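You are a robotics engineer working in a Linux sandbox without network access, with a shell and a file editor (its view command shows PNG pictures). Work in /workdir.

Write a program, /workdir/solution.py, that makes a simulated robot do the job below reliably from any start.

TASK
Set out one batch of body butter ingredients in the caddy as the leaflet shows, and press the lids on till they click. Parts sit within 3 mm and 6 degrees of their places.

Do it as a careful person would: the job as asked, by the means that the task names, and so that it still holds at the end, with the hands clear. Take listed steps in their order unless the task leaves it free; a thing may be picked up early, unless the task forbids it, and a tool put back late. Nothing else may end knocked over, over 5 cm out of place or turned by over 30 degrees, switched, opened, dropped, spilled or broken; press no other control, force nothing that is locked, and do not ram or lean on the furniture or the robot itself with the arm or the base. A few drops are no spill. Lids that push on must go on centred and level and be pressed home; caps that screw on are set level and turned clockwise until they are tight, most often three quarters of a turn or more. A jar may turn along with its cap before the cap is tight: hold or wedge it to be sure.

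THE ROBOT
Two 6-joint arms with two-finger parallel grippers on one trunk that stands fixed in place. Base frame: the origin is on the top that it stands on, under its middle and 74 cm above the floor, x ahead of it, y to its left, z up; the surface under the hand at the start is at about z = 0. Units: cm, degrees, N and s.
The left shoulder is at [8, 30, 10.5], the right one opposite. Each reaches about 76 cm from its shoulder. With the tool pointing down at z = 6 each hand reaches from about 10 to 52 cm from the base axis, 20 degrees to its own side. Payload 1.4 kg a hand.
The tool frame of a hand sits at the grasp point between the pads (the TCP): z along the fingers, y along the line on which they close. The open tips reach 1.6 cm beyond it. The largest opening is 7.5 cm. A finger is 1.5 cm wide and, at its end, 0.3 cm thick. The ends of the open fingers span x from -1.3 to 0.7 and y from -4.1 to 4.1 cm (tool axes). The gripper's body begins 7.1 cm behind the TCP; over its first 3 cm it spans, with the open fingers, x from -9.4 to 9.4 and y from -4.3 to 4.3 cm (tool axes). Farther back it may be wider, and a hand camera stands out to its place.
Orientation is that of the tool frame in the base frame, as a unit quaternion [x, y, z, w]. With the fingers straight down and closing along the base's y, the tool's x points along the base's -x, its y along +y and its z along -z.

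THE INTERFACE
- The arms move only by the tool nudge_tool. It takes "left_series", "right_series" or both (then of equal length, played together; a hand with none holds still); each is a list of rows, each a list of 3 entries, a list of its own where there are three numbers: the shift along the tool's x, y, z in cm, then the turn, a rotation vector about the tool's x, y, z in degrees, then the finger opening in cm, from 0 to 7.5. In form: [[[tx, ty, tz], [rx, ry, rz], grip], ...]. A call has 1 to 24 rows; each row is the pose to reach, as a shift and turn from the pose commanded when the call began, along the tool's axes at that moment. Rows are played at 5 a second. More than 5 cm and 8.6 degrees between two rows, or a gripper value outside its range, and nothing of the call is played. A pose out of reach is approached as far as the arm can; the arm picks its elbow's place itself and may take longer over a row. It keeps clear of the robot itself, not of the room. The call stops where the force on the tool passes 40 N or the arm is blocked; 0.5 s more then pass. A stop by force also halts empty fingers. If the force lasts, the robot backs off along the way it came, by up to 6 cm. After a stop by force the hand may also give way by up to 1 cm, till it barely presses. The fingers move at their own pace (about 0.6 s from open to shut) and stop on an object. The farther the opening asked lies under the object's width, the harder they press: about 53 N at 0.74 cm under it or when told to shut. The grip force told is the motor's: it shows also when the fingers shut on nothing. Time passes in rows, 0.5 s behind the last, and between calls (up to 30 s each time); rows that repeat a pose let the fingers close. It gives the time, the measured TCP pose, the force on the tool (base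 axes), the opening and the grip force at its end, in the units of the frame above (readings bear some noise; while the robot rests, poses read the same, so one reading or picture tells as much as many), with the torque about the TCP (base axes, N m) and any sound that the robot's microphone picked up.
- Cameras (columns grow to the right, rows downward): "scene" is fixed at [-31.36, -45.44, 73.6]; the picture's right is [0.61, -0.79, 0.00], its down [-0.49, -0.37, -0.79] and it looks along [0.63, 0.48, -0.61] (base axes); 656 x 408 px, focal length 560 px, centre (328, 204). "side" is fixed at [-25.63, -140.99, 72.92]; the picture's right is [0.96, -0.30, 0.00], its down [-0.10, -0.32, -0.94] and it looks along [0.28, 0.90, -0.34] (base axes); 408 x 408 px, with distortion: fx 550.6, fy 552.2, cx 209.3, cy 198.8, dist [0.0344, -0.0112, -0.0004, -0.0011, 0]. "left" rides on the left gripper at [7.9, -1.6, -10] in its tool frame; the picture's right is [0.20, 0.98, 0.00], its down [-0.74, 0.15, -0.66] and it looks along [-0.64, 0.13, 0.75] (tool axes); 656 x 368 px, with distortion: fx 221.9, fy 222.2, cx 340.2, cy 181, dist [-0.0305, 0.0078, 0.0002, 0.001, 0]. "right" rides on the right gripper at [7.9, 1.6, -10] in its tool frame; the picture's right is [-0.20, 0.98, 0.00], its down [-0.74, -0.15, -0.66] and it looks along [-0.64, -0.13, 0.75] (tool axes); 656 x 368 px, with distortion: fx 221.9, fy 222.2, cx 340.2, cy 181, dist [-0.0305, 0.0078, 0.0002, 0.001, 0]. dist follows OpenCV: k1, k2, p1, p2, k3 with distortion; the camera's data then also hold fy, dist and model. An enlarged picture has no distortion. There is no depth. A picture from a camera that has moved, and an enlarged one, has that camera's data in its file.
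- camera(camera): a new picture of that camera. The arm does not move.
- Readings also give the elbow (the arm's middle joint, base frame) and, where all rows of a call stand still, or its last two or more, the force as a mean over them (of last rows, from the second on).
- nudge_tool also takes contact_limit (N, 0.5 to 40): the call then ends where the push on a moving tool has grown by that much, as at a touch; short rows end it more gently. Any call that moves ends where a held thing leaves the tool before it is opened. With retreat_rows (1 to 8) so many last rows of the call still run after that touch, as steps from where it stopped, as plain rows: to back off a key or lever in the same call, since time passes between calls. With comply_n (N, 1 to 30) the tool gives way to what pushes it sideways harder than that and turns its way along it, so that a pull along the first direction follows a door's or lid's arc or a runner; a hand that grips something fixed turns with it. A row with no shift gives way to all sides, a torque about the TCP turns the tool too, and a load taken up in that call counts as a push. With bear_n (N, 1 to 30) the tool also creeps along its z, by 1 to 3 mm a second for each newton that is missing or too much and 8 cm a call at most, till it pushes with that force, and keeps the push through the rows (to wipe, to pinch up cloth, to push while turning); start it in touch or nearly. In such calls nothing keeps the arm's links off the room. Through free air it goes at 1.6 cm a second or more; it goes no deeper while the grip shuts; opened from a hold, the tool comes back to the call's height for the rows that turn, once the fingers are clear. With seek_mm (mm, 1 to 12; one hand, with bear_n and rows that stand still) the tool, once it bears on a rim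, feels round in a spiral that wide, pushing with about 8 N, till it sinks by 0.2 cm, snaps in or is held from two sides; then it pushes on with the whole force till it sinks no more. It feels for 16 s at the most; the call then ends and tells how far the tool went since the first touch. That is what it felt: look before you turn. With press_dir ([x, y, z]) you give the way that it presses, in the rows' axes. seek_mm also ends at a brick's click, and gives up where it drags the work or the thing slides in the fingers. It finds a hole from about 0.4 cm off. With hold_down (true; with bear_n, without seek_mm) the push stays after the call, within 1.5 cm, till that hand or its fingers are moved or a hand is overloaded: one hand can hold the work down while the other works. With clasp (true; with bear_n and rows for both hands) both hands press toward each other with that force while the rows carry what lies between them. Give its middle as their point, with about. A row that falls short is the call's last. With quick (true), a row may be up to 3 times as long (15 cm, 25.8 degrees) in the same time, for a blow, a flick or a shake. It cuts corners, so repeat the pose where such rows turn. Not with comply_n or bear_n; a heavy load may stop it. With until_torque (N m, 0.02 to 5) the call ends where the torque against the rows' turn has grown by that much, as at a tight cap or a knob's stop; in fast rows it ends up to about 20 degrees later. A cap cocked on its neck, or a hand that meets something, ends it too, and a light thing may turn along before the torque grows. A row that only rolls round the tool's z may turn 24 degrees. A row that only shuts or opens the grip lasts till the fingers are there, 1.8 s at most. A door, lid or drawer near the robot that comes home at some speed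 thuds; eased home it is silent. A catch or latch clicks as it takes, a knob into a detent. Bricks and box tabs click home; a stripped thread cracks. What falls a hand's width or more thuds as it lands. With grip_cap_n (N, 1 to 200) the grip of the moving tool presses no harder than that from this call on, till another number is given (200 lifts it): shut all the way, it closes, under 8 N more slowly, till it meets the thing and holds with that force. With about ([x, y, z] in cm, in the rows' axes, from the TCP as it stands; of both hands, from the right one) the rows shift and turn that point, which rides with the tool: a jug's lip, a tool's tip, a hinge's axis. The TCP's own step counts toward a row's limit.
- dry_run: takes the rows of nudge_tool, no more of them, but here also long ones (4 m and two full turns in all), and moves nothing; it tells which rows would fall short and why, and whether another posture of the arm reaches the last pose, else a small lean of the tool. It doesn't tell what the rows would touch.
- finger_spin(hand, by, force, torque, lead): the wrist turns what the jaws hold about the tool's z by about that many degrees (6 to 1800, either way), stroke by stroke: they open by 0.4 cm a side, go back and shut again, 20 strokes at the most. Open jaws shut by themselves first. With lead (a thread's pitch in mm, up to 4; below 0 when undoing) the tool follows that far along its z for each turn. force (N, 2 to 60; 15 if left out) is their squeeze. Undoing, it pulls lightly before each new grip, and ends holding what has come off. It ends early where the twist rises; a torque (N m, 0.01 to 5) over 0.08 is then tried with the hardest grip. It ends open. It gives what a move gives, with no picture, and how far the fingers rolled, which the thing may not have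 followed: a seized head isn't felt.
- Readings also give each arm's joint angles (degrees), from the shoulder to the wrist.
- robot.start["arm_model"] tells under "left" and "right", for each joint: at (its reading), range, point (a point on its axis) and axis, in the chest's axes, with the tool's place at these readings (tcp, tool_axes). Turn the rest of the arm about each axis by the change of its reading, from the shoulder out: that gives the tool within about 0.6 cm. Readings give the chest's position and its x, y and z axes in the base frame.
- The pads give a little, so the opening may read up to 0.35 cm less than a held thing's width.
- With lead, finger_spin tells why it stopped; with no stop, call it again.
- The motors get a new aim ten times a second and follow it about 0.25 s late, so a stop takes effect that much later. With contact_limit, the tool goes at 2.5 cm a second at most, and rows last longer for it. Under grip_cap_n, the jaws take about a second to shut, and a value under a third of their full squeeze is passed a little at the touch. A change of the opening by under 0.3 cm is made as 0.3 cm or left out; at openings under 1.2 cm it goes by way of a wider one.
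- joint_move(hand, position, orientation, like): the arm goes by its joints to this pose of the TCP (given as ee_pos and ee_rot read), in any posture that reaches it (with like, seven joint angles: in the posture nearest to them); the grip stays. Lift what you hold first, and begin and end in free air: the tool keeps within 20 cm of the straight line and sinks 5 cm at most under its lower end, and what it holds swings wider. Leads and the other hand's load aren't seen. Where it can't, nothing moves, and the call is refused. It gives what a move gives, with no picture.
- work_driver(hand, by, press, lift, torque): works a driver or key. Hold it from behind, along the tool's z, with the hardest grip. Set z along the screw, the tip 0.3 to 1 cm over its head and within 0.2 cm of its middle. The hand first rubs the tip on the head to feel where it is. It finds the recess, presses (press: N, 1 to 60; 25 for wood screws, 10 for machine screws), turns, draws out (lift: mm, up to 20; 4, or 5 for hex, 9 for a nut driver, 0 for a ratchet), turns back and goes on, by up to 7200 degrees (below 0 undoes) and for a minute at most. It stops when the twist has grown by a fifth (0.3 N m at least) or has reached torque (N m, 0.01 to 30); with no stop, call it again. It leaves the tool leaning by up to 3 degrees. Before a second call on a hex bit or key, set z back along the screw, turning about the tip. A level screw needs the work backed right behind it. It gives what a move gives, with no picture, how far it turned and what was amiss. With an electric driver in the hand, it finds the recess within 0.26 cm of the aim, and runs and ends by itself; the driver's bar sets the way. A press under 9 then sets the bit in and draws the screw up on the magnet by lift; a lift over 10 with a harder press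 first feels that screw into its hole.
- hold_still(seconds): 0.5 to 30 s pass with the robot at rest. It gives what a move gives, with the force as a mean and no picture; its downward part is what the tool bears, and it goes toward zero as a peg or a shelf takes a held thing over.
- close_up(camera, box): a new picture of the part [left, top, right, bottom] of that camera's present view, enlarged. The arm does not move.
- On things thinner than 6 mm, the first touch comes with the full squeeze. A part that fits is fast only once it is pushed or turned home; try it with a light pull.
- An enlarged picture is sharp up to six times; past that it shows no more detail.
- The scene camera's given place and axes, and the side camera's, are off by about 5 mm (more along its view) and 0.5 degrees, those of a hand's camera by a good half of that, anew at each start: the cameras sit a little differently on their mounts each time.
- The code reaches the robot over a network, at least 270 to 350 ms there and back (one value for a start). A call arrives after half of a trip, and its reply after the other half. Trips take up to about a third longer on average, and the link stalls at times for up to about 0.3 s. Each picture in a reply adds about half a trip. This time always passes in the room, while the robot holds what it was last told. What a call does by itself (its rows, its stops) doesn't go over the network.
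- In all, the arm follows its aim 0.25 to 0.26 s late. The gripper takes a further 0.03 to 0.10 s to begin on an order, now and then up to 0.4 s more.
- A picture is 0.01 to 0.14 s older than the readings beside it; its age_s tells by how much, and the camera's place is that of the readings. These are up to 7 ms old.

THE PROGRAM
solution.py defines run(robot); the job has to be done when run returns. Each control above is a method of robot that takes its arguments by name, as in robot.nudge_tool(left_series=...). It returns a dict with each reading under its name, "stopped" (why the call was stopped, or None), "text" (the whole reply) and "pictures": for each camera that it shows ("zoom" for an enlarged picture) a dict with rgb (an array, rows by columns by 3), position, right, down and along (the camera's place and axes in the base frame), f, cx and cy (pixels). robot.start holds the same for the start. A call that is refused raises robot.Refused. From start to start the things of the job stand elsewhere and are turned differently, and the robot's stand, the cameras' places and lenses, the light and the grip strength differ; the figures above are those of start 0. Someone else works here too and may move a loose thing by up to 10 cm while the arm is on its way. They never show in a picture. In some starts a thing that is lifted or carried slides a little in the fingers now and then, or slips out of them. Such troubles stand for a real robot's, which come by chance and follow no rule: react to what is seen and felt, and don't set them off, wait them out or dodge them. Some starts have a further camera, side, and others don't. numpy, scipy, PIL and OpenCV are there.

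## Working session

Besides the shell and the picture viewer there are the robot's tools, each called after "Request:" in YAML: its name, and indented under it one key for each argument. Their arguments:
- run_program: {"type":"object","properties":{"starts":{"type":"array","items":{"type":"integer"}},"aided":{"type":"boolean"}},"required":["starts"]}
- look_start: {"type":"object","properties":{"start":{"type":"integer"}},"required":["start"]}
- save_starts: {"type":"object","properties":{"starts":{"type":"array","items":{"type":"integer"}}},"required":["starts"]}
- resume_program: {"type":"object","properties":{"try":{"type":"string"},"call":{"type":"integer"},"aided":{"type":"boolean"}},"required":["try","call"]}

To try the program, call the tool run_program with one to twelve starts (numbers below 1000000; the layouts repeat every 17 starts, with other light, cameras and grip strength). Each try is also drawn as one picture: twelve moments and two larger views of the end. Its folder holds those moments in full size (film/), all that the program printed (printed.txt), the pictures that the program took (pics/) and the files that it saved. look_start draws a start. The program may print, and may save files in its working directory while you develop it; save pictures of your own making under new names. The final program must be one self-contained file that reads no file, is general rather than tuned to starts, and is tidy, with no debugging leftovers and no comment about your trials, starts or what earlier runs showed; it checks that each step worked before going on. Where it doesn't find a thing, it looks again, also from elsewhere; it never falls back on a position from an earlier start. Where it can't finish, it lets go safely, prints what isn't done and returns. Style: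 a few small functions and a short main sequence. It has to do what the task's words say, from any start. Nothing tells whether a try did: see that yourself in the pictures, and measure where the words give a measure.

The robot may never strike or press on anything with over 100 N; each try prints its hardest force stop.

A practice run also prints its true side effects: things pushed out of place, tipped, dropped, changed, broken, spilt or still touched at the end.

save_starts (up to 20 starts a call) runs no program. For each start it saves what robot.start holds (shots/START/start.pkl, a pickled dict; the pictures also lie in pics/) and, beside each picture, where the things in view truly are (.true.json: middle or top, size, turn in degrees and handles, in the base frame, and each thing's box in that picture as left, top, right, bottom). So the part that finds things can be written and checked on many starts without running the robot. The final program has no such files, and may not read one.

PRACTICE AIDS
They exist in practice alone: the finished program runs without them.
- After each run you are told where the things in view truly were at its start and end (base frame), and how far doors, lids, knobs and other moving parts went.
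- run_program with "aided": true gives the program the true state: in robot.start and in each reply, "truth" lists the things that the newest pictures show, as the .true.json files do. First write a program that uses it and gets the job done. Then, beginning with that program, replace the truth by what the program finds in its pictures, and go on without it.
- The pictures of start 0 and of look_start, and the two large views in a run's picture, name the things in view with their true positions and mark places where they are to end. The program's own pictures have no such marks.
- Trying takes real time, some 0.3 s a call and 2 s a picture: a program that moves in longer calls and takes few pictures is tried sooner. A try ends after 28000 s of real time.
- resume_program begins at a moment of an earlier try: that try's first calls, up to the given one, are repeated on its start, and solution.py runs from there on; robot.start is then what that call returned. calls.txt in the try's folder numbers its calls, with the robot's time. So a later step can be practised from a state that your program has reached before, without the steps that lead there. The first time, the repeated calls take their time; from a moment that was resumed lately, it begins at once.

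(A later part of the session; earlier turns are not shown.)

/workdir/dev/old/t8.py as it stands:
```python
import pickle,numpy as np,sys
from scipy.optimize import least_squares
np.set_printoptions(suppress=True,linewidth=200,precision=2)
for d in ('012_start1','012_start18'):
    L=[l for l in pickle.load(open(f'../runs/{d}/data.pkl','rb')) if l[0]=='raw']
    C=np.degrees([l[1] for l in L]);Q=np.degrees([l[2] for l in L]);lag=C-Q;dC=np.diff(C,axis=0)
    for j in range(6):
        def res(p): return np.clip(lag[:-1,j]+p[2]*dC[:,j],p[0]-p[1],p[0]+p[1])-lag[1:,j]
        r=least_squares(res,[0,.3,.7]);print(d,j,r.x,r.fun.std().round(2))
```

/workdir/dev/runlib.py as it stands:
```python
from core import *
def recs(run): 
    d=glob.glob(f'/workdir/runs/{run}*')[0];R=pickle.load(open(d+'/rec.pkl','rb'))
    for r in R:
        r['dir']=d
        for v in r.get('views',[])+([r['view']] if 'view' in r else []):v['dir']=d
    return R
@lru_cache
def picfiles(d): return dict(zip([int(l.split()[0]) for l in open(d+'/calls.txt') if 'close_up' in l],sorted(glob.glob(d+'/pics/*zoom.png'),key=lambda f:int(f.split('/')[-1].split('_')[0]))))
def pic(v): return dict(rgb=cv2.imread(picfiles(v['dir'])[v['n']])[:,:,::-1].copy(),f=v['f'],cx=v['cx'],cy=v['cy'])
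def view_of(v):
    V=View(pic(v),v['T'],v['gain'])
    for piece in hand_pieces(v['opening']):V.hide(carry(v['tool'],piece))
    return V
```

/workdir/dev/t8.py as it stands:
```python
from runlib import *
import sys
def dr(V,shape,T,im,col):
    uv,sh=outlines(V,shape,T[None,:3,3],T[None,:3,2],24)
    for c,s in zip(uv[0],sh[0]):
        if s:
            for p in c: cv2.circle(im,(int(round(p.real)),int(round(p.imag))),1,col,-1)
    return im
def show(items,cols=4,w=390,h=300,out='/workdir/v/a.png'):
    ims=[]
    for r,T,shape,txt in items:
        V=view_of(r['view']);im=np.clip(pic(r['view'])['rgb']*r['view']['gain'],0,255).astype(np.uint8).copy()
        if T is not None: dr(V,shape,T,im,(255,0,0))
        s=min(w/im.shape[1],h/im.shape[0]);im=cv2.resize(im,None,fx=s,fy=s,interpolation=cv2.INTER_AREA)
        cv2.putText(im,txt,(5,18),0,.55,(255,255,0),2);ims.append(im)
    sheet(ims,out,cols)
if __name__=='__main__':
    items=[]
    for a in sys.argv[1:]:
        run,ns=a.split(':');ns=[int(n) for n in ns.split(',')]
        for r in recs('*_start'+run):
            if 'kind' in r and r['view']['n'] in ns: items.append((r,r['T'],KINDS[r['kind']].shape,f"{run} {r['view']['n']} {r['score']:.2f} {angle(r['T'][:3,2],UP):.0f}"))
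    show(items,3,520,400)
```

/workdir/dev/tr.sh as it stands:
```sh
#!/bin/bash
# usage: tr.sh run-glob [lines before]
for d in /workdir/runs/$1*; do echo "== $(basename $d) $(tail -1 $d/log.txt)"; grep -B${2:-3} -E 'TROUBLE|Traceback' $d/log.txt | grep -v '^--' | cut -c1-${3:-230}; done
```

Request:
run_program:
  starts: [190,192,194,196,197,199,200,201,203,206,210]
  aided: true

```text
start 190: the program ran to its end; ended at 927 s after 538 calls; force stops 0; side effects: none; picture: runs/020_start190/film.png
truly, at the start (base frame, cm): ingredient caddy middle [36.8, 1.4, 2.3], turned 92.0 degrees; small glass pot middle [42.6, -20.5, 2.9], turned -90.0 degrees; small glass pot middle [34.3, -18.2, 2.9], turned 23.0 degrees; small glass pot middle [24.4, -33.2, 2.9], turned 16.0 degrees; beeswax disc middle [36.2, 32.8, 1.4], turned -177.0 degrees; shea butter disc middle [41.9, 18.4, 1.8], turned 107.0 degrees; shea butter disc middle [29.9, 32.5, 1.6], turned 91.0 degrees; coconut oil disc middle [18.3, 21.8, 1.8], turned 30.0 degrees; coconut oil disc middle [29.0, 22.2, 1.8], turned 26.0 degrees; lavender vial middle [17.6, -11.8, 4.5], turned 126.0 degrees; tea tree vial middle [23.0, -2.1, 4.5], turned -13.0 degrees; pot lid middle [44.7, -27.6, 1.7], turned -178.0 degrees; pot lid middle [35.5, -29.3, 1.7], turned 150.0 degrees; cocoa butter disc middle [44.1, 26.5, 1.8], turned -90.0 degrees; cocoa butter disc middle [36.6, 19.0, 1.8], turned -90.0 degrees; guest towel middle [29.6, -50.3, 1.9], its own corners [[24.0, -39.4, 0.3], [22.4, -53.2, 1.9], [18.6, -61.2, 0.7], [31.4, -40.6, 5.0]], 33% lying open
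truly, at the end (base frame, cm): ingredient caddy middle [36.8, 1.4, 2.3], turned 93.0 degrees; small glass pot middle [33.3, 1.3, 4.1], turned -33.0 degrees; small glass pot middle [32.9, 9.3, 4.1], turned 56.0 degrees; small glass pot middle [33.5, -6.9, 4.1], turned 80.0 degrees; beeswax disc middle [33.4, -6.9, 3.4], turned 64.0 degrees; shea butter disc middle [33.3, 1.4, 3.4], turned 106.0 degrees; shea butter disc middle [33.3, 1.4, 4.9], turned -38.0 degrees; coconut oil disc middle [32.9, 9.5, 3.4], turned 11.0 degrees; lavender vial middle [41.3, -8.0, 5.7], turned 99.0 degrees; tea tree vial middle [40.6, 11.1, 5.7], turned 28.0 degrees; pot lid middle [32.9, 9.3, 5.8], turned -117.0 degrees; pot lid middle [33.3, 1.3, 5.8], turned -158.0 degrees; pot lid middle [33.5, -6.9, 5.8], turned 22.0 degrees; cocoa butter disc middle [36.6, 19.0, 1.8], turned -90.0 degrees; cocoa butter disc middle [44.1, 26.5, 1.8], turned -90.0 degrees; guest towel middle [29.6, -50.3, 1.9], its own corners [[24.0, -39.4, 0.3], [22.4, -53.2, 1.9], [18.6, -61.2, 0.7], [31.4, -40.6, 5.0]], 33% lying open
The batch is set out and the lids have clicked.

start 192: the program ran to its end; ended at 893 s after 539 calls; force stops 0; side effects: none; picture: runs/020_start192/film.png
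truly, at the start (base frame, cm): ingredient caddy middle [35.6, 1.1, 2.3], turned 68.0 degrees; small glass pot middle [43.0, -22.2, 2.9], turned -43.0 degrees; small glass pot middle [36.1, -17.9, 2.9], turned -179.0 degrees; beeswax disc middle [32.0, 25.1, 1.8], turned 126.0 degrees; shea butter disc middle [43.8, 20.7, 1.8], turned 84.0 degrees; shea butter disc middle [41.7, 31.8, 1.8], turned 110.0 degrees; coconut oil disc middle [19.0, 12.8, 1.8], turned -180.0 degrees; coconut oil disc middle [35.0, 31.4, 1.8], turned 85.0 degrees; lavender vial middle [9.6, -13.2, 3.5], turned 141.0 degrees; tea tree vial middle [17.1, -12.4, 4.5], turned 85.0 degrees; pot lid middle [43.3, -34.6, 1.5], turned -136.0 degrees; pot lid middle [32.4, -33.7, 1.7], turned -142.0 degrees; pot lid middle [28.3, -22.1, 1.7], turned 108.0 degrees; cocoa butter disc middle [44.1, 26.5, 1.8], turned -90.0 degrees; cocoa butter disc middle [36.6, 19.0, 1.8], turned -90.0 degrees; guest towel middle [29.6, -50.3, 1.9], its own corners [[24.0, -39.4, 0.3], [22.4, -53.2, 1.9], [18.6, -61.2, 0.7], [31.4, -40.6, 5.0]], 33% lying open
truly, at the end (base frame, cm): ingredient caddy middle [35.6, 1.1, 2.3], turned 68.0 degrees; small glass pot middle [32.3, 2.3, 4.1], turned 7.0 degrees; small glass pot middle [29.2, -5.1, 4.1], turned 66.0 degrees; beeswax disc middle [29.1, -5.0, 3.4], turned 85.0 degrees; shea butter disc middle [32.3, 2.5, 3.4], turned 93.0 degrees; shea butter disc middle [32.2, 2.4, 4.9], turned 101.0 degrees; coconut oil disc middle [35.3, 9.9, 3.4], turned 54.0 degrees; lavender vial middle [36.0, -9.3, 5.7], turned 119.0 degrees; tea tree vial middle [43.0, 8.4, 5.7], turned 153.0 degrees; pot lid middle [35.2, 10.0, 5.8], turned -6.0 degrees; pot lid middle [32.3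, 2.3, 5.8], turned -67.0 degrees; pot lid middle [29.2, -5.1, 5.8], turned 156.0 degrees; cocoa butter disc middle [36.6, 19.0, 1.8], turned -90.0 degrees; cocoa butter disc middle [44.1, 26.5, 1.8], turned -90.0 degrees; guest towel middle [29.6, -50.3, 1.9], its own corners [[24.0, -39.4, 0.3], [22.4, -53.2, 1.9], [18.6, -61.2, 0.7], [31.4, -40.6, 5.0]], 33% lying open; clove vial middle [21.6, 7.5, 4.5], turned -90.0 degrees
The batch is set out and the lids have clicked.

start 194: the program ran to its end; ended at 1275 s after 699 calls; force stops 0; side effects: none; picture: runs/020_start194/film.png
truly, at the start (base frame, cm): ingredient caddy middle [35.6, 9.0, 2.3], turned -90.0 degrees; small glass pot middle [41.9, -12.1, 2.9], turned 79.0 degrees; small glass pot middle [33.6, -10.5, 2.9], turned -90.0 degrees; small glass pot middle [15.1, -22.0, 2.5], turned -166.0 degrees; beeswax disc middle [29.1, 29.0, 1.8], turned -90.0 degrees; shea butter disc middle [44.1, 29.0, 1.8], turned -90.0 degrees; shea butter disc middle [28.6, 38.6, 1.8], turned 88.0 degrees; coconut oil disc middle [23.7, 24.9, 1.8], turned 18.0 degrees; coconut oil disc middle [36.9, 40.7, 1.8], turned -130.0 degrees; lavender vial middle [21.7, 12.7, 4.5], turned 104.0 degrees; tea tree vial middle [11.0, -1.8, 3.5], turned 59.0 degrees; pot lid middle [49.0, -20.2, 1.5], turned 30.0 degrees; pot lid middle [40.9, -23.0, 1.7], turned 174.0 degrees; pot lid middle [23.8, -9.0, 1.7], turned 10.0 degrees; cocoa butter disc middle [36.6, 29.0, 1.8], turned -90.0 degrees; cocoa butter disc middle [44.1, 36.5, 1.8], turned -90.0 degrees
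truly, at the end (base frame, cm): ingredient caddy middle [35.6, 9.0, 2.3], turned -90.0 degrees; small glass pot middle [39.3, 9.1, 4.1], turned 104.0 degrees; small glass pot middle [39.2, 17.1, 4.1], turned -79.0 degrees; small glass pot middle [39.3, 0.8, 4.1], turned -29.0 degrees; beeswax disc middle [39.1, 17.0, 3.4], turned -123.0 degrees; shea butter disc middle [39.1, 9.1, 4.9], turned -120.0 degrees; shea butter disc middle [39.4, 9.1, 3.4], turned 20.0 degrees; coconut oil disc middle [39.2, 0.8, 4.9], turned -73.0 degrees; coconut oil disc middle [39.5, 0.8, 3.4], turned 162.0 degrees; lavender vial middle [31.3, 18.4, 5.7], turned 174.0 degrees; tea tree vial middle [31.5, -0.6, 5.7], turned 8.0 degrees; pot lid middle [39.3, 9.1, 5.8], turned 77.0 degrees; pot lid middle [39.3, 0.8, 5.8], turned -144.0 degrees; pot lid middle [39.2, 17.1, 5.8], turned 62.0 degrees; cocoa butter disc middle [36.6, 29.0, 1.8], turned -90.0 degrees; clove vial middle [21.6, 17.5, 4.5], turned -90.0 degrees
Looking again, as the beeswax did not come along.
Looking again, as the arm was stopped on its way.
Looking again, as the tea tree did not come along.
The batch is set out and the lids have clicked.

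start 196: the program ran to its end; ended at 1273 s after 667 calls; force stops 0; side effects: none; picture: runs/020_start196/film.png
truly, at the start (base frame, cm): ingredient caddy middle [35.6, -1.0, 2.3], turned -90.0 degrees; small glass pot middle [42.5, -22.3, 2.9], turned -179.0 degrees; small glass pot middle [33.0, -18.6, 2.9], turned -171.0 degrees; small glass pot middle [17.0, -22.0, 3.0], turned -62.0 degrees; beeswax disc middle [34.3, 33.1, 1.4], turned 53.0 degrees; shea butter disc middle [46.2, 11.3, 1.8], turned 174.0 degrees; shea butter disc middle [28.8, 21.1, 1.8], turned 3.0 degrees; coconut oil disc middle [22.2, 14.9, 1.8], turned 127.0 degrees; coconut oil disc middle [33.5, 26.4, 1.8], turned 92.0 degrees; lavender vial middle [24.6, -15.2, 4.5], turned 162.0 degrees; tea tree vial middle [22.2, -5.4, 4.5], turned 67.0 degrees; pot lid middle [49.1, -30.8, 1.5], turned -48.0 degrees; pot lid middle [33.6, -26.7, 1.7], turned 91.0 degrees; pot lid middle [19.2, -33.6, 1.7], turned -158.0 degrees; cocoa butter disc middle [44.1, 26.5, 1.8], turned -90.0 degrees; cocoa butter disc middle [36.6, 19.0, 1.8], turned -90.0 degrees
truly, at the end (base frame, cm): ingredient caddy middle [35.6, -1.0, 2.3], turned -90.0 degrees; small glass pot middle [39.3, -9.2, 4.1], turned -157.0 degrees; small glass pot middle [39.3, -1.1, 4.1], turned -145.0 degrees; small glass pot middle [39.3, 7.1, 4.1], turned -2.0 degrees; beeswax disc middle [39.4, 7.0, 3.4], turned 128.0 degrees; shea butter disc middle [39.3, -1.1, 4.9], turned 116.0 degrees; shea butter disc middle [39.3, -1.1, 3.4], turned -7.0 degrees; coconut oil disc middle [39.4, -9.3, 3.4], turned 160.0 degrees; coconut oil disc middle [39.3, -9.1, 4.9], turned 50.0 degrees; lavender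 vial middle [31.4, 8.4, 5.7], turned -156.0 degrees; tea tree vial middle [31.5, -10.4, 5.7], turned 46.0 degrees; pot lid middle [39.3, 7.1, 5.8], turned 15.0 degrees; pot lid middle [39.3, -1.1, 5.8], turned 131.0 degrees; pot lid middle [39.3, -9.2, 5.8], turned -69.0 degrees; cocoa butter disc middle [36.6, 19.0, 1.8], turned -90.0 degrees; cocoa butter disc middle [44.1, 26.5, 1.8], turned -90.0 degrees
Looking again, as test drop.
Looking again, as test drop.
Looking again, as test drop.
The batch is set out and the lids have clicked.

start 197: the program ran to its end; ended at 925 s after 540 calls; force stops 0; side effects: none; picture: runs/020_start197/film.png
truly, at the start (base frame, cm): ingredient caddy middle [35.6, 4.0, 2.3], turned -90.0 degrees; small glass pot middle [42.6, -15.5, 2.9], turned -90.0 degrees; small glass pot middle [31.9, -14.0, 2.9], turned -50.0 degrees; small glass pot middle [25.3, -26.1, 2.9], turned 104.0 degrees; beeswax disc middle [29.1, 24.0, 1.8], turned -90.0 degrees; shea butter disc middle [44.1, 24.0, 1.8], turned -90.0 degrees; shea butter disc middle [29.3, 35.9, 1.8], turned -152.0 degrees; coconut oil disc middle [12.7, 24.1, 0.8], turned -95.0 degrees; coconut oil disc middle [38.8, 36.2, 1.8], turned 178.0 degrees; lavender vial middle [7.8, -4.6, 3.5], turned -118.0 degrees; tea tree vial middle [22.6, -9.7, 4.5], turned 103.0 degrees; pot lid middle [40.7, -29.5, 1.5], turned 6.0 degrees; pot lid middle [33.6, -24.3, 1.7], turned -90.0 degrees; pot lid middle [15.8, -27.4, 1.3], turned 31.0 degrees; cocoa butter disc middle [44.1, 31.5, 1.8], turned -90.0 degrees; cocoa butter disc middle [36.6, 24.0, 1.8], turned -90.0 degrees
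truly, at the end (base frame, cm): ingredient caddy middle [35.6, 4.0, 2.3], turned -90.0 degrees; small glass pot middle [39.3, 3.9, 4.1], turned -50.0 degrees; small glass pot middle [39.2, 12.2, 4.1], turned -28.0 degrees; small glass pot middle [39.3, -4.2, 4.1], turned 145.0 degrees; beeswax disc middle [39.1, 12.3, 3.4], turned -108.0 degrees; shea butter disc middle [39.2, 3.9, 4.9], turned -131.0 degrees; shea butter disc middle [39.2, 3.9, 3.4], turned 145.0 degrees; coconut oil disc middle [39.3, -4.2, 4.9], turned 115.0 degrees; coconut oil disc middle [39.3, -4.1, 3.4], turned 123.0 degrees; lavender vial middle [31.5, 13.5, 5.7], turned -67.0 degrees; tea tree vial middle [31.3, -5.5, 5.7], turned 94.0 degrees; pot lid middle [39.2, 12.2, 5.8], turned 127.0 degrees; pot lid middle [39.3, 3.9, 5.8], turned -29.0 degrees; pot lid middle [39.3, -4.2, 5.8], turned -10.0 degrees; cocoa butter disc middle [36.6, 24.0, 1.8], turned -90.0 degrees; guest towel middle [29.6, -45.3, 1.9], its own corners [[24.0, -34.4, 0.3], [22.4, -48.2, 1.9], [18.6, -56.2, 0.7], [31.4, -35.6, 5.0]], 33% lying open
The batch is set out and the lids have clicked.

start 199: the program ran to its end; ended at 941 s after 545 calls; force stops 0; side effects: none; picture: runs/020_start199/film.png
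truly, at the start (base frame, cm): ingredient caddy middle [33.5, 7.4, 2.3], turned 92.0 degrees; small glass pot middle [43.3, -10.8, 2.9], turned 33.0 degrees; small glass pot middle [34.5, -14.6, 2.9], turned -52.0 degrees; beeswax disc middle [29.1, 24.0, 1.8], turned -90.0 degrees; shea butter disc middle [44.8, 25.7, 1.8], turned -96.0 degrees; shea butter disc middle [29.1, 36.8, 1.8], turned 165.0 degrees; coconut oil disc middle [24.1, 25.8, 1.8], turned -96.0 degrees; coconut oil disc middle [36.6, 31.5, 1.8], turned -90.0 degrees; lavender vial middle [6.2, -7.5, 3.5], turned 0.0 degrees; tea tree vial middle [21.6, 4.0, 4.5], turned -90.0 degrees; pot lid middle [46.6, -26.0, 1.7], turned 38.0 degrees; pot lid middle [34.8, -28.9, 1.7], turned -176.0 degrees; pot lid middle [26.6, -22.5, 1.7], turned -81.0 degrees; cocoa butter disc middle [44.1, 31.5, 1.8], turned -90.0 degrees; cocoa butter disc middle [36.6, 24.0, 1.8], turned -90.0 degrees; guest towel middle [29.6, -45.3, 1.9], its own corners [[24.0, -34.4, 0.3], [22.4, -48.2, 1.9], [18.6, -56.2, 0.7], [31.4, -35.6, 5.0]], 33% lying open
truly, at the end (base frame, cm): ingredient caddy middle [33.5, 7.4, 2.3], turned 92.0 degrees; small glass pot middle [29.9, 7.2, 4.1], turned 76.0 degrees; small glass pot middle [30.2, -0.8, 4.1], turned -20.0 degrees; small glass pot middle [29.5, 15.4, 4.1], turned 43.0 degrees; beeswax disc middle [30.2, -0.9, 3.4], turned -149.0 degrees; shea butter disc middle [29.8, 7.3, 4.9], turned -93.0 degrees; shea butter disc middle [29.9, 7.3, 3.4], turned 92.0 degrees; coconut oil disc middle [29.5, 15.4, 3.4], turned -134.0 degrees; coconut oil disc middle [29.4, 15.5, 4.9], turned -137.0 degrees; lavender vial middle [38.1, -2.0, 5.7], turned -98.0 degrees; tea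 tree vial middle [37.3, 17.0, 5.7], turned -48.0 degrees; pot lid middle [30.2, -0.8, 5.8], turned 109.0 degrees; pot lid middle [29.9, 7.2, 5.8], turned -104.0 degrees; pot lid middle [29.6, 15.4, 5.8], turned -28.0 degrees; cocoa butter disc middle [36.6, 24.0, 1.8], turned -90.0 degrees; guest towel middle [29.6, -45.3, 1.9], its own corners [[24.0, -34.4, 0.3], [22.4, -48.2, 1.9], [18.6, -56.2, 0.7], [31.4, -35.6, 5.0]], 33% lying open
Looking again, as the coconut oil is not where it was.
The batch is set out and the lids have clicked.

start 200: the program ran to its end; ended at 1425 s after 759 calls; force stops 0; side effects: none; picture: runs/020_start200/film.png
truly, at the start (base frame, cm): ingredient caddy middle [33.3, 1.4, 2.3], turned -89.0 degrees; small glass pot middle [43.8, -15.9, 2.9], turned -68.0 degrees; small glass pot middle [33.6, -20.5, 2.9], turned -90.0 degrees; small glass pot middle [24.6, -20.5, 2.9], turned -90.0 degrees; beeswax disc middle [40.6, 32.6, 1.5], turned -55.0 degrees; shea butter disc middle [44.1, 19.0, 1.8], turned -90.0 degrees; shea butter disc middle [29.1, 26.5, 1.8], turned -90.0 degrees; coconut oil disc middle [10.9, 10.9, 0.8], turned -107.0 degrees; coconut oil disc middle [32.4, 32.8, 1.5], turned -86.0 degrees; lavender vial middle [13.1, -13.6, 3.5], turned -37.0 degrees; tea tree vial middle [20.1, -8.6, 4.5], turned -24.0 degrees; pot lid middle [40.5, -29.7, 1.7], turned 5.0 degrees; pot lid middle [32.5, -28.6, 1.7], turned -125.0 degrees; pot lid middle [16.8, -35.0, 1.2], turned 103.0 degrees; cocoa butter disc middle [44.1, 26.5, 1.8], turned -90.0 degrees; cocoa butter disc middle [36.6, 19.0, 1.8], turned -90.0 degrees
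truly, at the end (base frame, cm): ingredient caddy middle [33.3, 1.4, 2.3], turned -89.0 degrees; small glass pot middle [37.1, -6.8, 4.1], turned -39.0 degrees; small glass pot middle [36.9, 1.4, 4.1], turned -81.0 degrees; small glass pot middle [36.9, 9.7, 4.1], turned -55.0 degrees; beeswax disc middle [36.9, 9.7, 3.4], turned -155.0 degrees; shea butter disc middle [36.8, 1.4, 3.4], turned -110.0 degrees; shea butter disc middle [36.8, 1.4, 4.9], turned 98.0 degrees; coconut oil disc middle [37.1, -6.9, 3.4], turned -148.0 degrees; coconut oil disc middle [37.0, -6.9, 4.9], turned 142.0 degrees; tea tree vial middle [29.2, -8.0, 5.7], turned -44.0 degrees; pot lid middle [37.0, 1.4, 5.9], turned 66.0 degrees; pot lid middle [36.9, 9.7, 5.8], turned 99.0 degrees; pot lid middle [37.1, -6.8, 5.8], turned 2.0 degrees; cocoa butter disc middle [36.6, 19.0, 1.8], turned -90.0 degrees; cocoa butter disc middle [44.1, 26.5, 1.8], turned -90.0 degrees; guest towel middle [29.6, -50.3, 1.9], its own corners [[24.0, -39.4, 0.3], [22.4, -53.2, 1.9], [18.6, -61.2, 0.7], [31.4, -40.6, 5.0]], 33% lying open
Looking again, as test drop.
Looking again, as test drop.
Looking again, as test drop.
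Looking again, as test drop.
The batch is set out and the lids have clicked.

start 201: the program ran to its end; ended at 1041 s after 592 calls; force stops 0; side effects: none; picture: runs/020_start201/film.png
truly, at the start (base frame, cm): ingredient caddy middle [35.6, 9.0, 2.3], turned -90.0 degrees; small glass pot middle [42.6, -10.5, 2.9], turned -90.0 degrees; small glass pot middle [31.5, -8.3, 2.9], turned -22.0 degrees; small glass pot middle [17.1, -23.9, 3.0], turned 11.0 degrees; beeswax disc middle [29.1, 29.0, 1.8], turned -90.0 degrees; shea butter disc middle [44.1, 29.0, 1.8], turned -90.0 degrees; shea butter disc middle [30.5, 38.6, 1.8], turned 103.0 degrees; coconut oil disc middle [15.5, 24.1, 1.4], turned -63.0 degrees; coconut oil disc middle [42.1, 42.9, 1.4], turned 75.0 degrees; lavender vial middle [23.5, 3.6, 4.5], turned -65.0 degrees; tea tree vial middle [21.6, 9.0, 4.5], turned -90.0 degrees; pot lid middle [47.4, -21.2, 1.7], turned 59.0 degrees; pot lid middle [34.9, -24.5, 1.5], turned -178.0 degrees; pot lid middle [19.5, -9.2, 1.7], turned -60.0 degrees; cocoa butter disc middle [36.6, 29.0, 1.8], turned -90.0 degrees; cocoa butter disc middle [44.1, 36.5, 1.8], turned -90.0 degrees
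truly, at the end (base frame, cm): ingredient caddy middle [35.6, 9.0, 2.3], turned -90.0 degrees; small glass pot middle [39.3, 0.9, 4.1], turned -59.0 degrees; small glass pot middle [39.3, 9.0, 4.1], turned -13.0 degrees; small glass pot middle [39.3, 17.1, 4.1], turned 61.0 degrees; beeswax disc middle [39.2, 17.2, 3.4], turned -110.0 degrees; shea butter disc middle [39.2, 9.0, 4.9], turned -123.0 degrees; shea butter disc middle [39.3, 9.1, 3.4], turned 53.0 degrees; coconut oil disc middle [39.4, 0.9, 4.9], turned 132.0 degrees; coconut oil disc middle [39.2, 0.8, 3.4], turned -29.0 degrees; lavender vial middle [31.3, 18.5, 5.7], turned -15.0 degrees; tea tree vial middle [31.4, -0.4, 5.7], turned -81.0 degrees; pot lid middle [39.3, 0.9, 5.8], turned 87.0 degrees; pot lid middle [39.3, 9.0, 5.8], turned -57.0 degrees; pot lid middle [39.3, 17.1, 5.8], turned 1.0 degrees; cocoa butter disc middle [36.6, 29.0, 1.8], turned -90.0 degrees; guest towel middle [29.6, -40.3, 1.9], its own corners [[24.0, -29.4, 0.3], [22.4, -43.2, 1.9], [18.6, -51.2, 0.7], [31.5, -30.6, 5.0]], 33% lying open
Looking again, as the arm was stopped on its way.
The batch is set out and the lids have clicked.

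start 203: the program ran to its end; ended at 1189 s after 676 calls; force stops 0; side effects: none; picture: runs/020_start203/film.png
truly, at the start (base frame, cm): ingredient caddy middle [35.6, 29.0, 2.3], turned -90.0 degrees; small glass pot middle [44.8, 8.3, 2.9], turned -160.0 degrees; small glass pot middle [33.6, 9.5, 2.9], turned -90.0 degrees; small glass pot middle [14.7, 12.8, 2.5], turned 130.0 degrees; beeswax disc middle [29.1, 49.0, 1.8], turned -90.0 degrees; shea butter disc middle [42.8, 49.8, 1.8], turned 13.0 degrees; shea butter disc middle [38.8, 59.8, 1.8], turned -161.0 degrees; coconut oil disc middle [10.5, 48.9, 0.8], turned 97.0 degrees; coconut oil disc middle [28.3, 63.1, 1.4], turned 100.0 degrees; lavender vial middle [21.4, 17.2, 4.5], turned -105.0 degrees; tea tree vial middle [12.0, 20.6, 3.5], turned 146.0 degrees; pot lid middle [48.4, -3.0, 1.3], turned -161.0 degrees; pot lid middle [33.6, 0.7, 1.7], turned -90.0 degrees; pot lid middle [17.7, -2.7, 1.5], turned -79.0 degrees; green prep board middle [32.6, 29.0, 0.5], turned -90.0 degrees; guest towel middle [29.6, -20.3, 1.9], its own corners [[24.0, -9.4, 0.3], [22.4, -23.2, 1.9], [18.6, -31.2, 0.7], [31.4, -10.6, 5.0]], 33% lying open
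truly, at the end (base frame, cm): ingredient caddy middle [35.6, 29.0, 2.3], turned -90.0 degrees; small glass pot middle [39.2, 20.8, 4.1], turned -152.0 degrees; small glass pot middle [39.2, 37.3, 4.1], turned -30.0 degrees; small glass pot middle [39.3, 28.9, 4.1], turned -180.0 degrees; beeswax disc middle [39.1, 37.3, 3.4], turned -100.0 degrees; shea butter disc middle [39.3, 29.0, 3.4], turned -28.0 degrees; shea butter disc middle [39.3, 28.8, 4.9], turned 148.0 degrees; coconut oil disc middle [39.0, 20.8, 3.4], turned -13.0 degrees; lavender vial middle [31.4, 38.5, 5.7], turned -56.0 degrees; tea tree vial middle [31.4, 19.6, 5.7], turned 107.0 degrees; pot lid middle [39.3, 28.9, 5.8], turned -122.0 degrees; pot lid middle [39.2, 20.8, 5.8], turned -71.0 degrees; pot lid middle [39.2, 37.3, 5.8], turned 39.0 degrees; clove vial middle [21.6, 37.5, 4.5], turned -90.0 degrees; green prep board middle [32.6, 29.0, 0.5], turned -90.0 degrees; guest towel middle [29.6, -20.3, 1.9], its own corners [[24.0, -9.4, 0.3], [22.4, -23.2, 1.9], [18.6, -31.2, 0.7], [31.4, -10.6, 5.0]], 33% lying open
Looking again, as the tea tree is not where it was.
Looking again, as the tea tree is not where it was.
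Looking again, as the hand was stopped as it rose.
The batch is set out and the lids have clicked.

start 206: the program ran to its end; ended at 1140 s after 641 calls; force stops 0; side effects: none; picture: runs/020_start206/film.png
truly, at the start (base frame, cm): ingredient caddy middle [35.6, -1.0, 2.3], turned -90.0 degrees; small glass pot middle [42.6, -20.5, 2.9], turned -90.0 degrees; small glass pot middle [33.6, -20.5, 2.9], turned -90.0 degrees; small glass pot middle [10.1, -17.8, 1.9], turned 91.0 degrees; beeswax disc middle [28.6, 20.5, 1.8], turned 83.0 degrees; shea butter disc middle [43.2, 19.3, 1.8], turned 33.0 degrees; shea butter disc middle [30.3, 27.9, 1.8], turned -101.0 degrees; coconut oil disc middle [10.4, 13.0, 0.8], turned 42.0 degrees; coconut oil disc middle [36.6, 26.5, 1.8], turned -90.0 degrees; lavender vial middle [24.0, -12.6, 4.5], turned -32.0 degrees; tea tree vial middle [10.7, -9.7, 3.5], turned 57.0 degrees; pot lid middle [48.2, -33.6, 1.3], turned 124.0 degrees; pot lid middle [33.6, -29.3, 1.7], turned -90.0 degrees; pot lid middle [26.3, -33.7, 1.7], turned -79.0 degrees; cocoa butter disc middle [44.1, 26.5, 1.8], turned -90.0 degrees; cocoa butter disc middle [36.6, 19.0, 1.8], turned -90.0 degrees
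truly, at the end (base frame, cm): ingredient caddy middle [35.6, -1.0, 2.3], turned -90.0 degrees; small glass pot middle [39.3, -0.9, 4.1], turned -57.0 degrees; small glass pot middle [39.2, -9.1, 4.1], turned -79.0 degrees; small glass pot middle [39.2, 7.1, 4.1], turned -175.0 degrees; beeswax disc middle [39.3, 7.1, 3.4], turned 62.0 degrees; shea butter disc middle [39.3, -0.7, 4.9], turned -15.0 degrees; shea butter disc middle [39.3, -0.9, 3.4], turned -139.0 degrees; coconut oil disc middle [39.2, -9.1, 3.4], turned -13.0 degrees; coconut oil disc middle [39.2, -8.9, 4.9], turned -130.0 degrees; lavender vial middle [31.3, 8.5, 5.7], turned -6.0 degrees; tea tree vial middle [31.5, -10.6, 5.7], turned 17.0 degrees; pot lid middle [39.2, 7.1, 5.8], turned -148.0 degrees; pot lid middle [39.3, -0.9, 5.8], turned -50.0 degrees; pot lid middle [39.2, -9.1, 5.8], turned -8.0 degrees; cocoa butter disc middle [36.6, 19.0, 1.8], turned -90.0 degrees; cocoa butter disc middle [44.1, 26.5, 1.8], turned -90.0 degrees
Looking again, as there is no room for the hand.
Looking again, as the lavender did not come along.
The batch is set out and the lids have clicked.

start 210: the program crashed; ended at 740 s after 428 calls; force stops 0; side effects: none; picture: runs/020_start210/film.png
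truly, at the start (base frame, cm): ingredient caddy middle [35.6, -1.0, 2.3], turned -90.0 degrees; small glass pot middle [45.6, -18.2, 2.9], turned 90.0 degrees; small glass pot middle [33.6, -18.5, 2.9], turned 176.0 degrees; small glass pot middle [24.1, -22.9, 2.9], turned 127.0 degrees; beeswax disc middle [29.1, 19.0, 1.8], turned -90.0 degrees; shea butter disc middle [46.4, 3.6, 1.8], turned 174.0 degrees; shea butter disc middle [29.1, 31.0, 1.8], turned 8.0 degrees; coconut oil disc middle [8.4, 15.3, 0.8], turned 86.0 degrees; coconut oil disc middle [31.3, 25.1, 1.8], turned -53.0 degrees; lavender vial middle [10.8, -13.6, 1.5], turned 89.0 degrees; tea tree vial middle [22.0, -12.9, 4.5], turned 39.0 degrees; pot lid middle [46.3, -34.5, 1.4], turned 43.0 degrees; pot lid middle [32.6, -26.4, 1.7], turned 12.0 degrees; pot lid middle [16.5, -33.7, 1.3], turned -150.0 degrees; cocoa butter disc middle [44.1, 26.5, 1.8], turned -90.0 degrees; cocoa butter disc middle [36.6, 19.0, 1.8], turned -90.0 degrees
truly, at the end (base frame, cm): ingredient caddy middle [35.6, -1.0, 2.3], turned -90.0 degrees; small glass pot middle [39.3, 7.2, 4.1], turned 139.0 degrees; small glass pot middle [39.2, -0.9, 4.1], turned -163.0 degrees; small glass pot middle [39.2, -9.1, 4.1], turned 147.0 degrees; beeswax disc middle [39.3, 7.2, 3.4], turned -108.0 degrees; shea butter disc middle [39.2, -0.8, 4.9], turned 163.0 degrees; shea butter disc middle [39.1, -0.8, 3.4], turned -51.0 degrees; coconut oil disc middle [39.1, -9.2, 3.4], turned 26.0 degrees; coconut oil disc middle [39.2, -9.3, 4.9], turned -84.0 degrees; lavender vial middle [10.8, -13.6, 1.5], turned 89.0 degrees; tea tree vial middle [22.0, -12.9, 4.5], turned 39.0 degrees; pot lid middle [39.3, 7.2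, 5.8], turned 163.0 degrees; pot lid middle [39.2, -0.9, 5.8], turned 53.0 degrees; pot lid middle [16.5, -33.7, 1.3], turned -150.0 degrees; guest towel middle [29.6, -50.3, 1.9], its own corners [[24.0, -39.4, 0.3], [22.4, -53.2, 1.9], [18.6, -61.2, 0.7], [31.4, -40.6, 5.0]], 33% lying open; cocoa butter disc middle [44.1, 26.5, 1.8], turned -90.0 degrees
Traceback (most recent call last):
  File "solution.py", line 1398, in run
    P = _Proxy(robot); _run0(P)
                       ~~~~~^^^
  File "solution.py", line 1302, in run
    set_out(room, steps, 28)
    ~~~~~~~^^^^^^^^^^^^^^^^^
  File "solution.py", line 1288, in set_out
    move_one(room, goals)
    ~~~~~~~~^^^^^^^^^^^^^
  File "solution.py", line 1243, in move_one
    pick(room, plan.arm, plan.part, tool)
    ~~~~^^^^^^^^^^^^^^^^^^^^^^^^^^^^^^^^^
  File "solution.py", line 1377, in g
    r = f(*a, **k); arm = next(x for x in a if isinstance(x, Arm))
  File "solution.py", line 1118, in pick
    approach(room, arm, tool, height)
    ~~~~~~~~^^^^^^^^^^^^^^^^^^^^^^^^^
  File "solution.py", line 1040, in approach
    travel(room, arm, arm.inverse(above(tool, height)))
    ~~~~~~^^^^^^^^^^^^^^^^^^^^^^^^^^^^^^^^^^^^^^^^^^^^^
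  File "solution.py", line 1413, in travel
    return _travel0(room, arm, q)
  File "solution.py", line 1018, in travel
    check(arm.follow(way_over(space, q)[1]), "the arm was stopped on its way")
          ~~~~~~~~~~^^^^^^^^^^^^^^^^^^^^^^^
  File "solution.py", line 181, in follow
    return all(self.play([*part, part[-1]], **options) for part in np.array_split(joints, len(joints) // 23 + 1))
  File "solution.py", line 181, in <genexpr>
    return all(self.play([*part, part[-1]], **options) for part in np.array_split(joints, len(joints) // 23 + 1))
               ~~~~~~~~~^^^^^^^^^^^^^^^^^^^^^^^^^^^^^^
  File "solution.py", line 1384, in _play
    _REC.append(dict(what="play", n=_S["n"], side=self.side, q0=q, lag0=lag, joints=np.array(joints), q=self.q, lag=self.lag, o=o, stopped=r["stopped"], force=r[self.side + "_force"], who=[f.name for f in traceback.extract_stack()][-6:-1]))
                                                                                                                                                               ~^^^^^^^^^^^^^^^^^^^^^^
KeyError: 'right_force'
```

```bash
cd /workdir/dev; sed -i 's/force=r\[self.side + "_force"\]/force=r.get(self.side + "_force")/' hooks.py; grep -B6 -A1 "REFUSED" /workdir/runs/020*/log.txt | cut -c1-300; python ev.py 020 2>&1 | cut -c1-200 | tail -24
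```

```text
/workdir/runs/020_start210/log.txt-[423 730s]    caddy share 0.38 seen 0.79 [36.59 -1.05  3.57] yaw -89.6 tilt 0.5
/workdir/runs/020_start210/log.txt-[423 730s]    caddy share 0.68 seen 0.85 [35.77 -0.36  3.54] yaw -89.6 tilt 0.4
/workdir/runs/020_start210/log.txt-[423 730s]    caddy share 0.36 seen 0.92 [34.71 -0.87  3.89] yaw -89.4 tilt 0.7
/workdir/runs/020_start210/log.txt-[424 730s]    sight/see_seated lid 0.86 [39.37  7.23  5.76] moved [ 0.16  0.06 -0.03] 0deg err [ 0.07  0.03 -0.04] tilt 1/0
/workdir/runs/020_start210/log.txt-[424 730s] PLAN lid [ 16.27 -33.99   1.18] right lean -20 cost 4.0 -> [8.2 3.6 2.3]
/workdir/runs/020_start210/log.txt-[427 738s]    sight/inspect lid 0.68 [ 15.9  -33.62   1.15] moved [-0.37  0.37 -0.03] 9deg err [-0.6   0.08 -0.15] tilt 6/14
/workdir/runs/020_start210/log.txt:[428 738s] REFUSED nudge_tool row 1 steps farther than a row can; nothing moved
/workdir/runs/020_start210/log.txt-[428 738s] Traceback (most recent call last):
020_start190 L3 [536 926s] END real 1100s cpu 43s | The batch is set out and the lids have clicked. |  | all in place
020_start192 L5 [537 892s] END real 1040s cpu 43s | The batch is set out and the lids have clicked. |  | all in place
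020_start194 L7 [697 1273s] END real 1379s cpu 79s | The batch is set out and the lids have clicked. | the beeswax did not come along; the arm was stopped on its way; the tea tree did not come along |
020_start196 L9 [665 1272s] END real 1321s cpu 75s | The batch is set out and the lids have clicked. | test drop; test drop; test drop | all in place
020_start197 L10 [538 924s] END real 1078s cpu 41s | The batch is set out and the lids have clicked. |  | BAD ['coconut oil@8.2:unseen']
020_start199 L12 [543 940s] END real 1109s cpu 55s | The batch is set out and the lids have clicked. | the coconut oil is not where it was | all in place
020_start200 L13 [757 1424s] END real 1509s cpu 102s | The batch is set out and the lids have clicked. | test drop; test drop; test drop; test drop | all in place
020_start201 L14 [590 1040s] END real 1179s cpu 51s | The batch is set out and the lids have clicked. | the arm was stopped on its way | all in place
020_start203 L16 [674 1187s] END real 1282s cpu 70s | The batch is set out and the lids have clicked. | the tea tree is not where it was; the tea tree is not where it was; the hand was stopped as it r
020_start206 L2 [639 1139s] END real 1236s cpu 62s | The batch is set out and the lids have clicked. | there is no room for the hand; the lavender did not come along | BAD ['coconut oil@8.2:unseen']
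020_start210 L6 [428 738s] END real 924s cpu 48s | KeyError: 'right_force' | cent call last); npy>", line 203, in _run_module_as_mai; npy>", line 88, in _run_cod; /robot_link.py", line 75, in <module;
```

```bash
cd /workdir/dev; for s in 194 201 203 206; do ./tr.sh 020_start$s 5 260; done
```

```text
== 020_start194 [697 1273s] END real 1379s cpu 79s
[145 280s]   lower done [28.98 28.96  5.9 ] open 5.17 0.09738665986065498
[146 280s]    sight/pick beeswax 0.77 [29.22 28.94  1.72] moved [-0.01 -0.03 -0.04] 0deg err [ 0.12 -0.06 -0.08] tilt 0/0
[149 286s]    settle 3 calls [ 0.04  0.04 -0.05]
[150 288s]   lower done [28.97 28.94  3.38] open 5.17 0.09310230770746705
[152 293s]   ! nudge_tool {} stopped: stopped in row 3 (left hand): the held thing left the tool; the commanded pose is now the measured one [] [0.7, -0.2, -0.4] [28.88, 28.85, 7.71] 1.87
[152 293s] TROUBLE the beeswax did not come along
[423 747s]    settle 3 calls [0.09 0.02 0.08]
[424 749s]   lower done [ 40.3  -23.     2.79] open 6.89 0.20718770808291162
[427 753s]    sight/see_load lid 0.50 [ 40.9  -22.77   5.37] moved [ 0.1   0.01 -0.05] 1deg err [-0.    0.03 -0.23] tilt 0/0
[427 753s]   pick done [ 40.31 -22.96   6.68] open 5.15 
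[428 756s]   ! nudge_tool {} stopped: stopped in row 8 (right hand): the held thing left the tool; the commanded pose is now the measured one ['heard: thud'] [-1.9, -1.1, 0.2] [38.71, -6.16, 14.71] 3.17
[428 756s] TROUBLE the arm was stopped on its way
[567 1029s]   lower done [10.93 -2.15  9.26] open 4.5 0.28845325261463256
[568 1029s]    sight/pick tea tree 0.55 [11.12 -1.6   3.85] moved [0.05 0.05 0.03] 0deg err [0.12 0.2  0.35] tilt 1/0
[570 1032s]    settle 2 calls [ 0.14  0.04 -0.01]
[571 1035s]   lower done [11.1  -1.93  5.03] open 4.5 0.04981120225902259
[573 1041s]   ! nudge_tool {} stopped: stopped in row 4 (right hand): the held thing left the tool; the commanded pose is now the measured one [] [0.2, 0.0, 0.3] [11.14, -2.5, 9.2] 0.0
[573 1041s] TROUBLE the tea tree did not come along
== 020_start201 [590 1040s] END real 1179s cpu 51s
[239 423s]    settle 5 calls [0.02 0.01 0.27]
[240 425s]   lower done [41.93 43.26  3.04] open 5.24 0.15870154447701662
[243 429s]    sight/see_load coconut oil 0.47 [41.73 43.24  5.42] moved [-0.05 -0.02  0.01] 2deg err [0.03 0.14 0.02] tilt 23/25
[243 429s]   pick done [41.62 43.44  6.83] open 3.47 
[244 433s]   ! nudge_tool {} stopped: stopped in row 5 (left hand): the held thing left the tool; the commanded pose is now the measured one [] [-0.2, 0.0, 0.4] [42.92, 37.05, 13.17] 0.0
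[244 433s] TROUBLE the arm was stopped on its way
== 020_start203 [674 1187s] END real 1282s cpu 70s
[462 772s]    caddy share 0.65 seen 0.85 [35.74 29.66  3.52] yaw -90.2 tilt 0.3
[462 772s]    caddy share 0.34 seen 0.89 [34.73 29.13  3.53] yaw -90.0 tilt 0.4
[463 772s]    sight/see_seated lavender 0.47 [31.47 38.64  5.75] moved [-0.13  0.    0.05] 0deg err [0.07 0.14 0.05] tilt 0/0
[463 772s] PLAN tea tree [12.1  20.79  3.52] left lean 0 cost 1.5 -> [ 9.5 -4.2  2.2]
[465 777s]    sight/inspect clove 0.55 [11.88 20.99  3.98] moved [-0.22  0.19  0.46] 2deg err [ -9.72 -16.51  -0.52] tilt 1/0
[465 777s] TROUBLE the tea tree is not where it was
[466 779s]   ! nudge_tool {} stopped:  ['left hand out of reach, approached as far as the arm can: row 2 (row 2: joint 4 at its end (1 is at the shoulder); short by 0.4 cm and 0.0 degrees)'] [-0.2, 1.2, -0.9] [12.37, 20.56, 14.83] 4.5
[503 852s] survey caddy [35.73 29.06] cocoa butter 0.69 [44.7 56.9  1.8] 2; cocoa butter 0.61 [37.  49.2  1.8] 1; clove 0.58 [21.8 37.7  4.5] 0; tea tree 0.51 [12.1 20.8  3.5] 0
[503 852s] PLAN tea tree [12.1  20.79  3.51] left lean -10 cost 2.7 -> [ 9.5 -4.2  2.2]
[505 863s]    sight/inspect clove 0.68 [12.68 20.86  3.74] moved [0.58 0.07 0.23] 14deg err [ -8.92 -16.64  -0.76] tilt 14/0
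[505 863s] TROUBLE the tea tree is not where it was
[575 1002s]    caddy share 0.29 seen 0.40 [34.31 30.03  3.88] yaw -91.4 tilt 0.7
[576 1002s]    sight/see_load tea tree 0.48 [31.17 20.53  7.96] moved [ 0.01 -0.02  0.  ] 1deg err [-0.43  0.63  0.26] tilt 2/3
[581 1012s]    settle 5 calls [0.05 0.14 0.29]
[581 1012s]   align done [30.44 19.72  8.93] open 2.81 
[582 1015s]   insert done [30.67 20.17  8.07] open 2.81 
[583 1017s] TROUBLE the hand was stopped as it rose
== 020_start206 [639 1139s] END real 1236s cpu 62s
[107 201s]    sight/pick pot 0.56 [  9.45 -18.03   2.94] moved [-0.15 -0.05  0.03] 0deg err [-0.65 -0.23  1.04] tilt 1/0
[110 207s]    settle 3 calls [-0.08  0.07 -0.05]
[111 209s]   lower done [  9.7  -17.64   4.63] open 6.19 0.0791523503608254
[114 212s]    sight/see_load pot 0.40 [  9.57 -17.9    6.42] moved [ 0.04 -0.02  0.03] 1deg err [-0.63 -0.2   1.12] tilt 0/1
[114 212s]   pick done [  9.8  -17.44   7.63] open 4.54 
[114 212s] TROUBLE there is no room for the hand
[540 943s]   lower done [ 23.52 -12.25  10.47] open 4.5 0.3795248157334108
[541 943s]    sight/pick lavender 0.54 [ 23.52 -12.81   5.21] moved [-0.14 -0.12  0.02] 0deg err [-0.48 -0.21  0.71] tilt 1/0
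[544 949s]    settle 3 calls [ 0.01 -0.1  -0.02]
[545 952s]   lower done [ 23.21 -12.45   6.25] open 4.5 0.23589571920748528
[547 956s]   ! nudge_tool {} stopped: stopped in row 4 (left hand): the held thing left the tool; the commanded pose is now the measured one [] [0.1, -0.4, 0.6] [23.18, -13.1, 10.79] 1.33
[547 956s] TROUBLE the lavender did not come along
```

```bash
cd /workdir/dev; cat ev.py; grep -v "caddy share 0\.[0-7]" /workdir/runs/020_start203/log.txt | awk '/PLAN tea tree/{c++} c>=3' | cut -c1-200 | head -44
```

```text
from runlib import *
import sys
N={'small glass pot':'pot','pot lid':'lid','beeswax disc':'beeswax','shea butter disc':'shea butter','coconut oil disc':'coconut oil','lavender vial':'lavender','tea tree vial':'tea tree'}
for d in sorted(sum((glob.glob(f'/workdir/runs/{a}*') for a in sys.argv[1:]),[])):
    L=open(d+'/log.txt').read();P=open(d+'/printed.txt').read().strip().split('\n')
    out=f"{d.split('/')[-1]} L{int(d.split('start')[1])%17} {L.strip().split(chr(10))[-1][:40]} | {P[-1][:60]} | "+'; '.join(p[18:-1] for p in P[:-1])
    try: R=[r for r in pickle.load(open(d+'/rec.pkl','rb')) if r['what']=='end']
    except Exception: R=[]
    T={}
    for r in R:
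        for t in r['truth']: T[(t['name'],tuple(np.round(t['centre'],0)))]=t
    T=list(T.values());C=[t for t in T if 'caddy' in t['name']]
    if C:
        c=C[0];best=None
        for yaw in (c['turn'] if 'turn' in c else c['yaw'])+np.array([0,90,180,270]):
            F=pose([*c['centre'][:2],3.5],turn(np.radians(yaw)*UP));bad=[]
            for g in sum(leaflet_steps(),[]):
                cand=[t for t in T if N.get(t['name'])==g.kind];p=carry(F,g.middle)
                t=min(cand,key=lambda t:np.linalg.norm(p-t['centre']),default=None)
                e=99 if t is None else np.linalg.norm(p-t['centre'])
                if e>(.45 if g.shape is DISC else .26) or t.get('tilt',0)>3: bad.append(f"{g.kind}@{g.middle[0]}:"+('unseen' if e>1.4 else f"{e:.2f}/{t.get('tilt')}"))
            if best is None or len(bad)<len(best): best=bad
        out+=f" | BAD {best}" if best else ' | all in place'
    print(out)
[543 940s] PLAN tea tree [12.11 20.79  3.54] right lean 40 cost 4.1 -> [ 9.5 -4.2  2.2]
[546 956s]    sight/inspect tea tree 0.60 [11.51 20.77  4.1 ] moved [-0.6  -0.02  0.57] 1deg err [-0.49  0.17  0.6 ] tilt 2/0
[548 960s]   lower done [11.82 20.15  9.51] open 4.5 0.1446640627443969
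[549 960s]    sight/pick tea tree 0.48 [11.49 20.89  4.09] moved [-0.02  0.12 -0.01] 1deg err [-0.51  0.29  0.59] tilt 1/0
[551 965s]    settle 2 calls [-0.07 -0.12 -0.03]
[552 968s]   lower done [11.81 20.32  5.09] open 4.5 0.06863824097789903
[555 972s]    sight/see_load tea tree 0.42 [11.46 21.09  7.28] moved [-0.09  0.19 -0.07] 1deg err [-0.64  0.39  0.58] tilt 1/1
[555 972s]   pick done [11.9  20.33  8.12] open 2.81 
[557 976s]    caddy share 0.99 seen 0.46 [35.77 29.61  3.9 ] yaw -90.6 tilt 1.1
[558 976s]    sight/see_load tea tree 0.51 [28.63 14.9  14.68] moved [ 0.07  0.08 -0.01] 1deg err [0.03 0.4  0.28] tilt 1/1
[560 983s]   lower done [31.13 19.28  8.54] open 2.81 0.37017848113446467
[561 983s]    caddy share 0.96 seen 0.32 [35.56 29.7   3.95] yaw -90.9 tilt 0.9
[561 983s]    caddy share 0.98 seen 0.33 [35.66 29.93  3.86] yaw -90.9 tilt 0.9
[561 983s]    caddy share 0.98 seen 0.32 [35.72 30.16  3.81] yaw -90.8 tilt 1.0
[562 983s]    sight/see_load tea tree 0.50 [31.66 20.13  7.64] moved [ 0.03  0.01 -0.03] 2deg err [-0.14  0.53  0.24] tilt 2/2
[567 992s]    settle 5 calls [-0.02  0.02 -0.04]
[568 992s]    caddy share 0.96 seen 0.31 [35.31 29.88  3.94] yaw -91.0 tilt 0.7
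[568 992s]    caddy share 0.91 seen 0.31 [35.39 30.02  3.9 ] yaw -91.2 tilt 0.7
[568 992s]    caddy share 0.96 seen 0.32 [35.46 30.27  3.86] yaw -91.1 tilt 0.9
[569 992s]    sight/see_load tea tree 0.49 [31.19 20.22  7.74] moved [ 0.02 -0.01 -0.02] 1deg err [-0.41  0.62  0.24] tilt 0/2
[574 1002s]    settle 5 calls [0.24 0.13 0.13]
[575 1002s]    caddy share 0.98 seen 0.33 [35.33 29.93  3.92] yaw -91.1 tilt 0.7
[575 1002s]    caddy share 0.96 seen 0.32 [35.08 29.35  4.1 ] yaw -91.0 tilt 0.4
[575 1002s]    caddy share 0.91 seen 0.33 [35.42 30.11  3.85] yaw -91.3 tilt 0.5
[575 1002s]    caddy share 0.93 seen 0.34 [35.51 30.37  3.8 ] yaw -91.1 tilt 0.8
[576 1002s]    sight/see_load tea tree 0.48 [31.17 20.53  7.96] moved [ 0.01 -0.02  0.  ] 1deg err [-0.43  0.63  0.26] tilt 2/3
[581 1012s]    settle 5 calls [0.05 0.14 0.29]
[581 1012s]   align done [30.44 19.72  8.93] open 2.81 
[582 1015s]   insert done [30.67 20.17  8.07] open 2.81 
[583 1017s] TROUBLE the hand was stopped as it rose
[585 1023s]   lower done [31.57  7.37  7.59] open 2.81 0.3877456211412592
[586 1025s]   lower done [31.87  7.28  5.5 ] open 2.81 0.38778667107581977
[588 1028s]   let_go done [31.98  7.6   9.22] open 3.91 
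[626 1107s] survey caddy [35.72 28.93] cocoa butter 0.72 [37.  49.2  1.8] 1; cocoa butter 0.65 [44.6 56.7  1.8] 2; clove 0.62 [21.8 37.7  4.5] 0; tea tree 0.60 [32.7  7.6  4.5] 1
[626 1107s] PLAN tea tree [32.75  7.62  4.52] left lean 10 cost 0.8 -> [ 9.5 -4.2  2.2]
[628 1119s]    sight/inspect tea tree 0.53 [32.68  7.64  4.83] moved [-0.07  0.02  0.31] 1deg err [-0.12  0.04  0.33] tilt 1/0
[630 1122s]   lower done [32.53  7.72 10.53] open 4.5 0.024066434090108006
[631 1122s]    sight/pick tea tree 0.51 [32.68  7.65  4.77] moved [ 0.01  0.01 -0.06] 0deg err [-0.12  0.05  0.27] tilt 1/0
[634 1128s]    settle 3 calls [ 0.03 -0.11  0.09]
[635 1131s]   lower done [32.45  7.98  5.94] open 4.5 0.23682617638671385
[638 1135s]    sight/see_load tea tree 0.51 [33.01  7.64  8.66] moved [ 0.14 -0.08 -0.18] 1deg err [0.11 0.14 0.06] tilt 1/1
[638 1135s]   pick done [32.51  8.01  9.7 ] open 2.81 
[640 1138s]    caddy share 1.00 seen 0.67 [35.78 29.14  3.55] yaw -90.2 tilt 0.1
[640 1138s]    caddy share 1.00 seen 0.67 [35.8  29.15  3.53] yaw -90.1 tilt 0.0
```

```bash
cd /workdir/dev; python t8.py 203:465,505,545,547,576 2>&1 | tail -3
```

```text
(no output)
```

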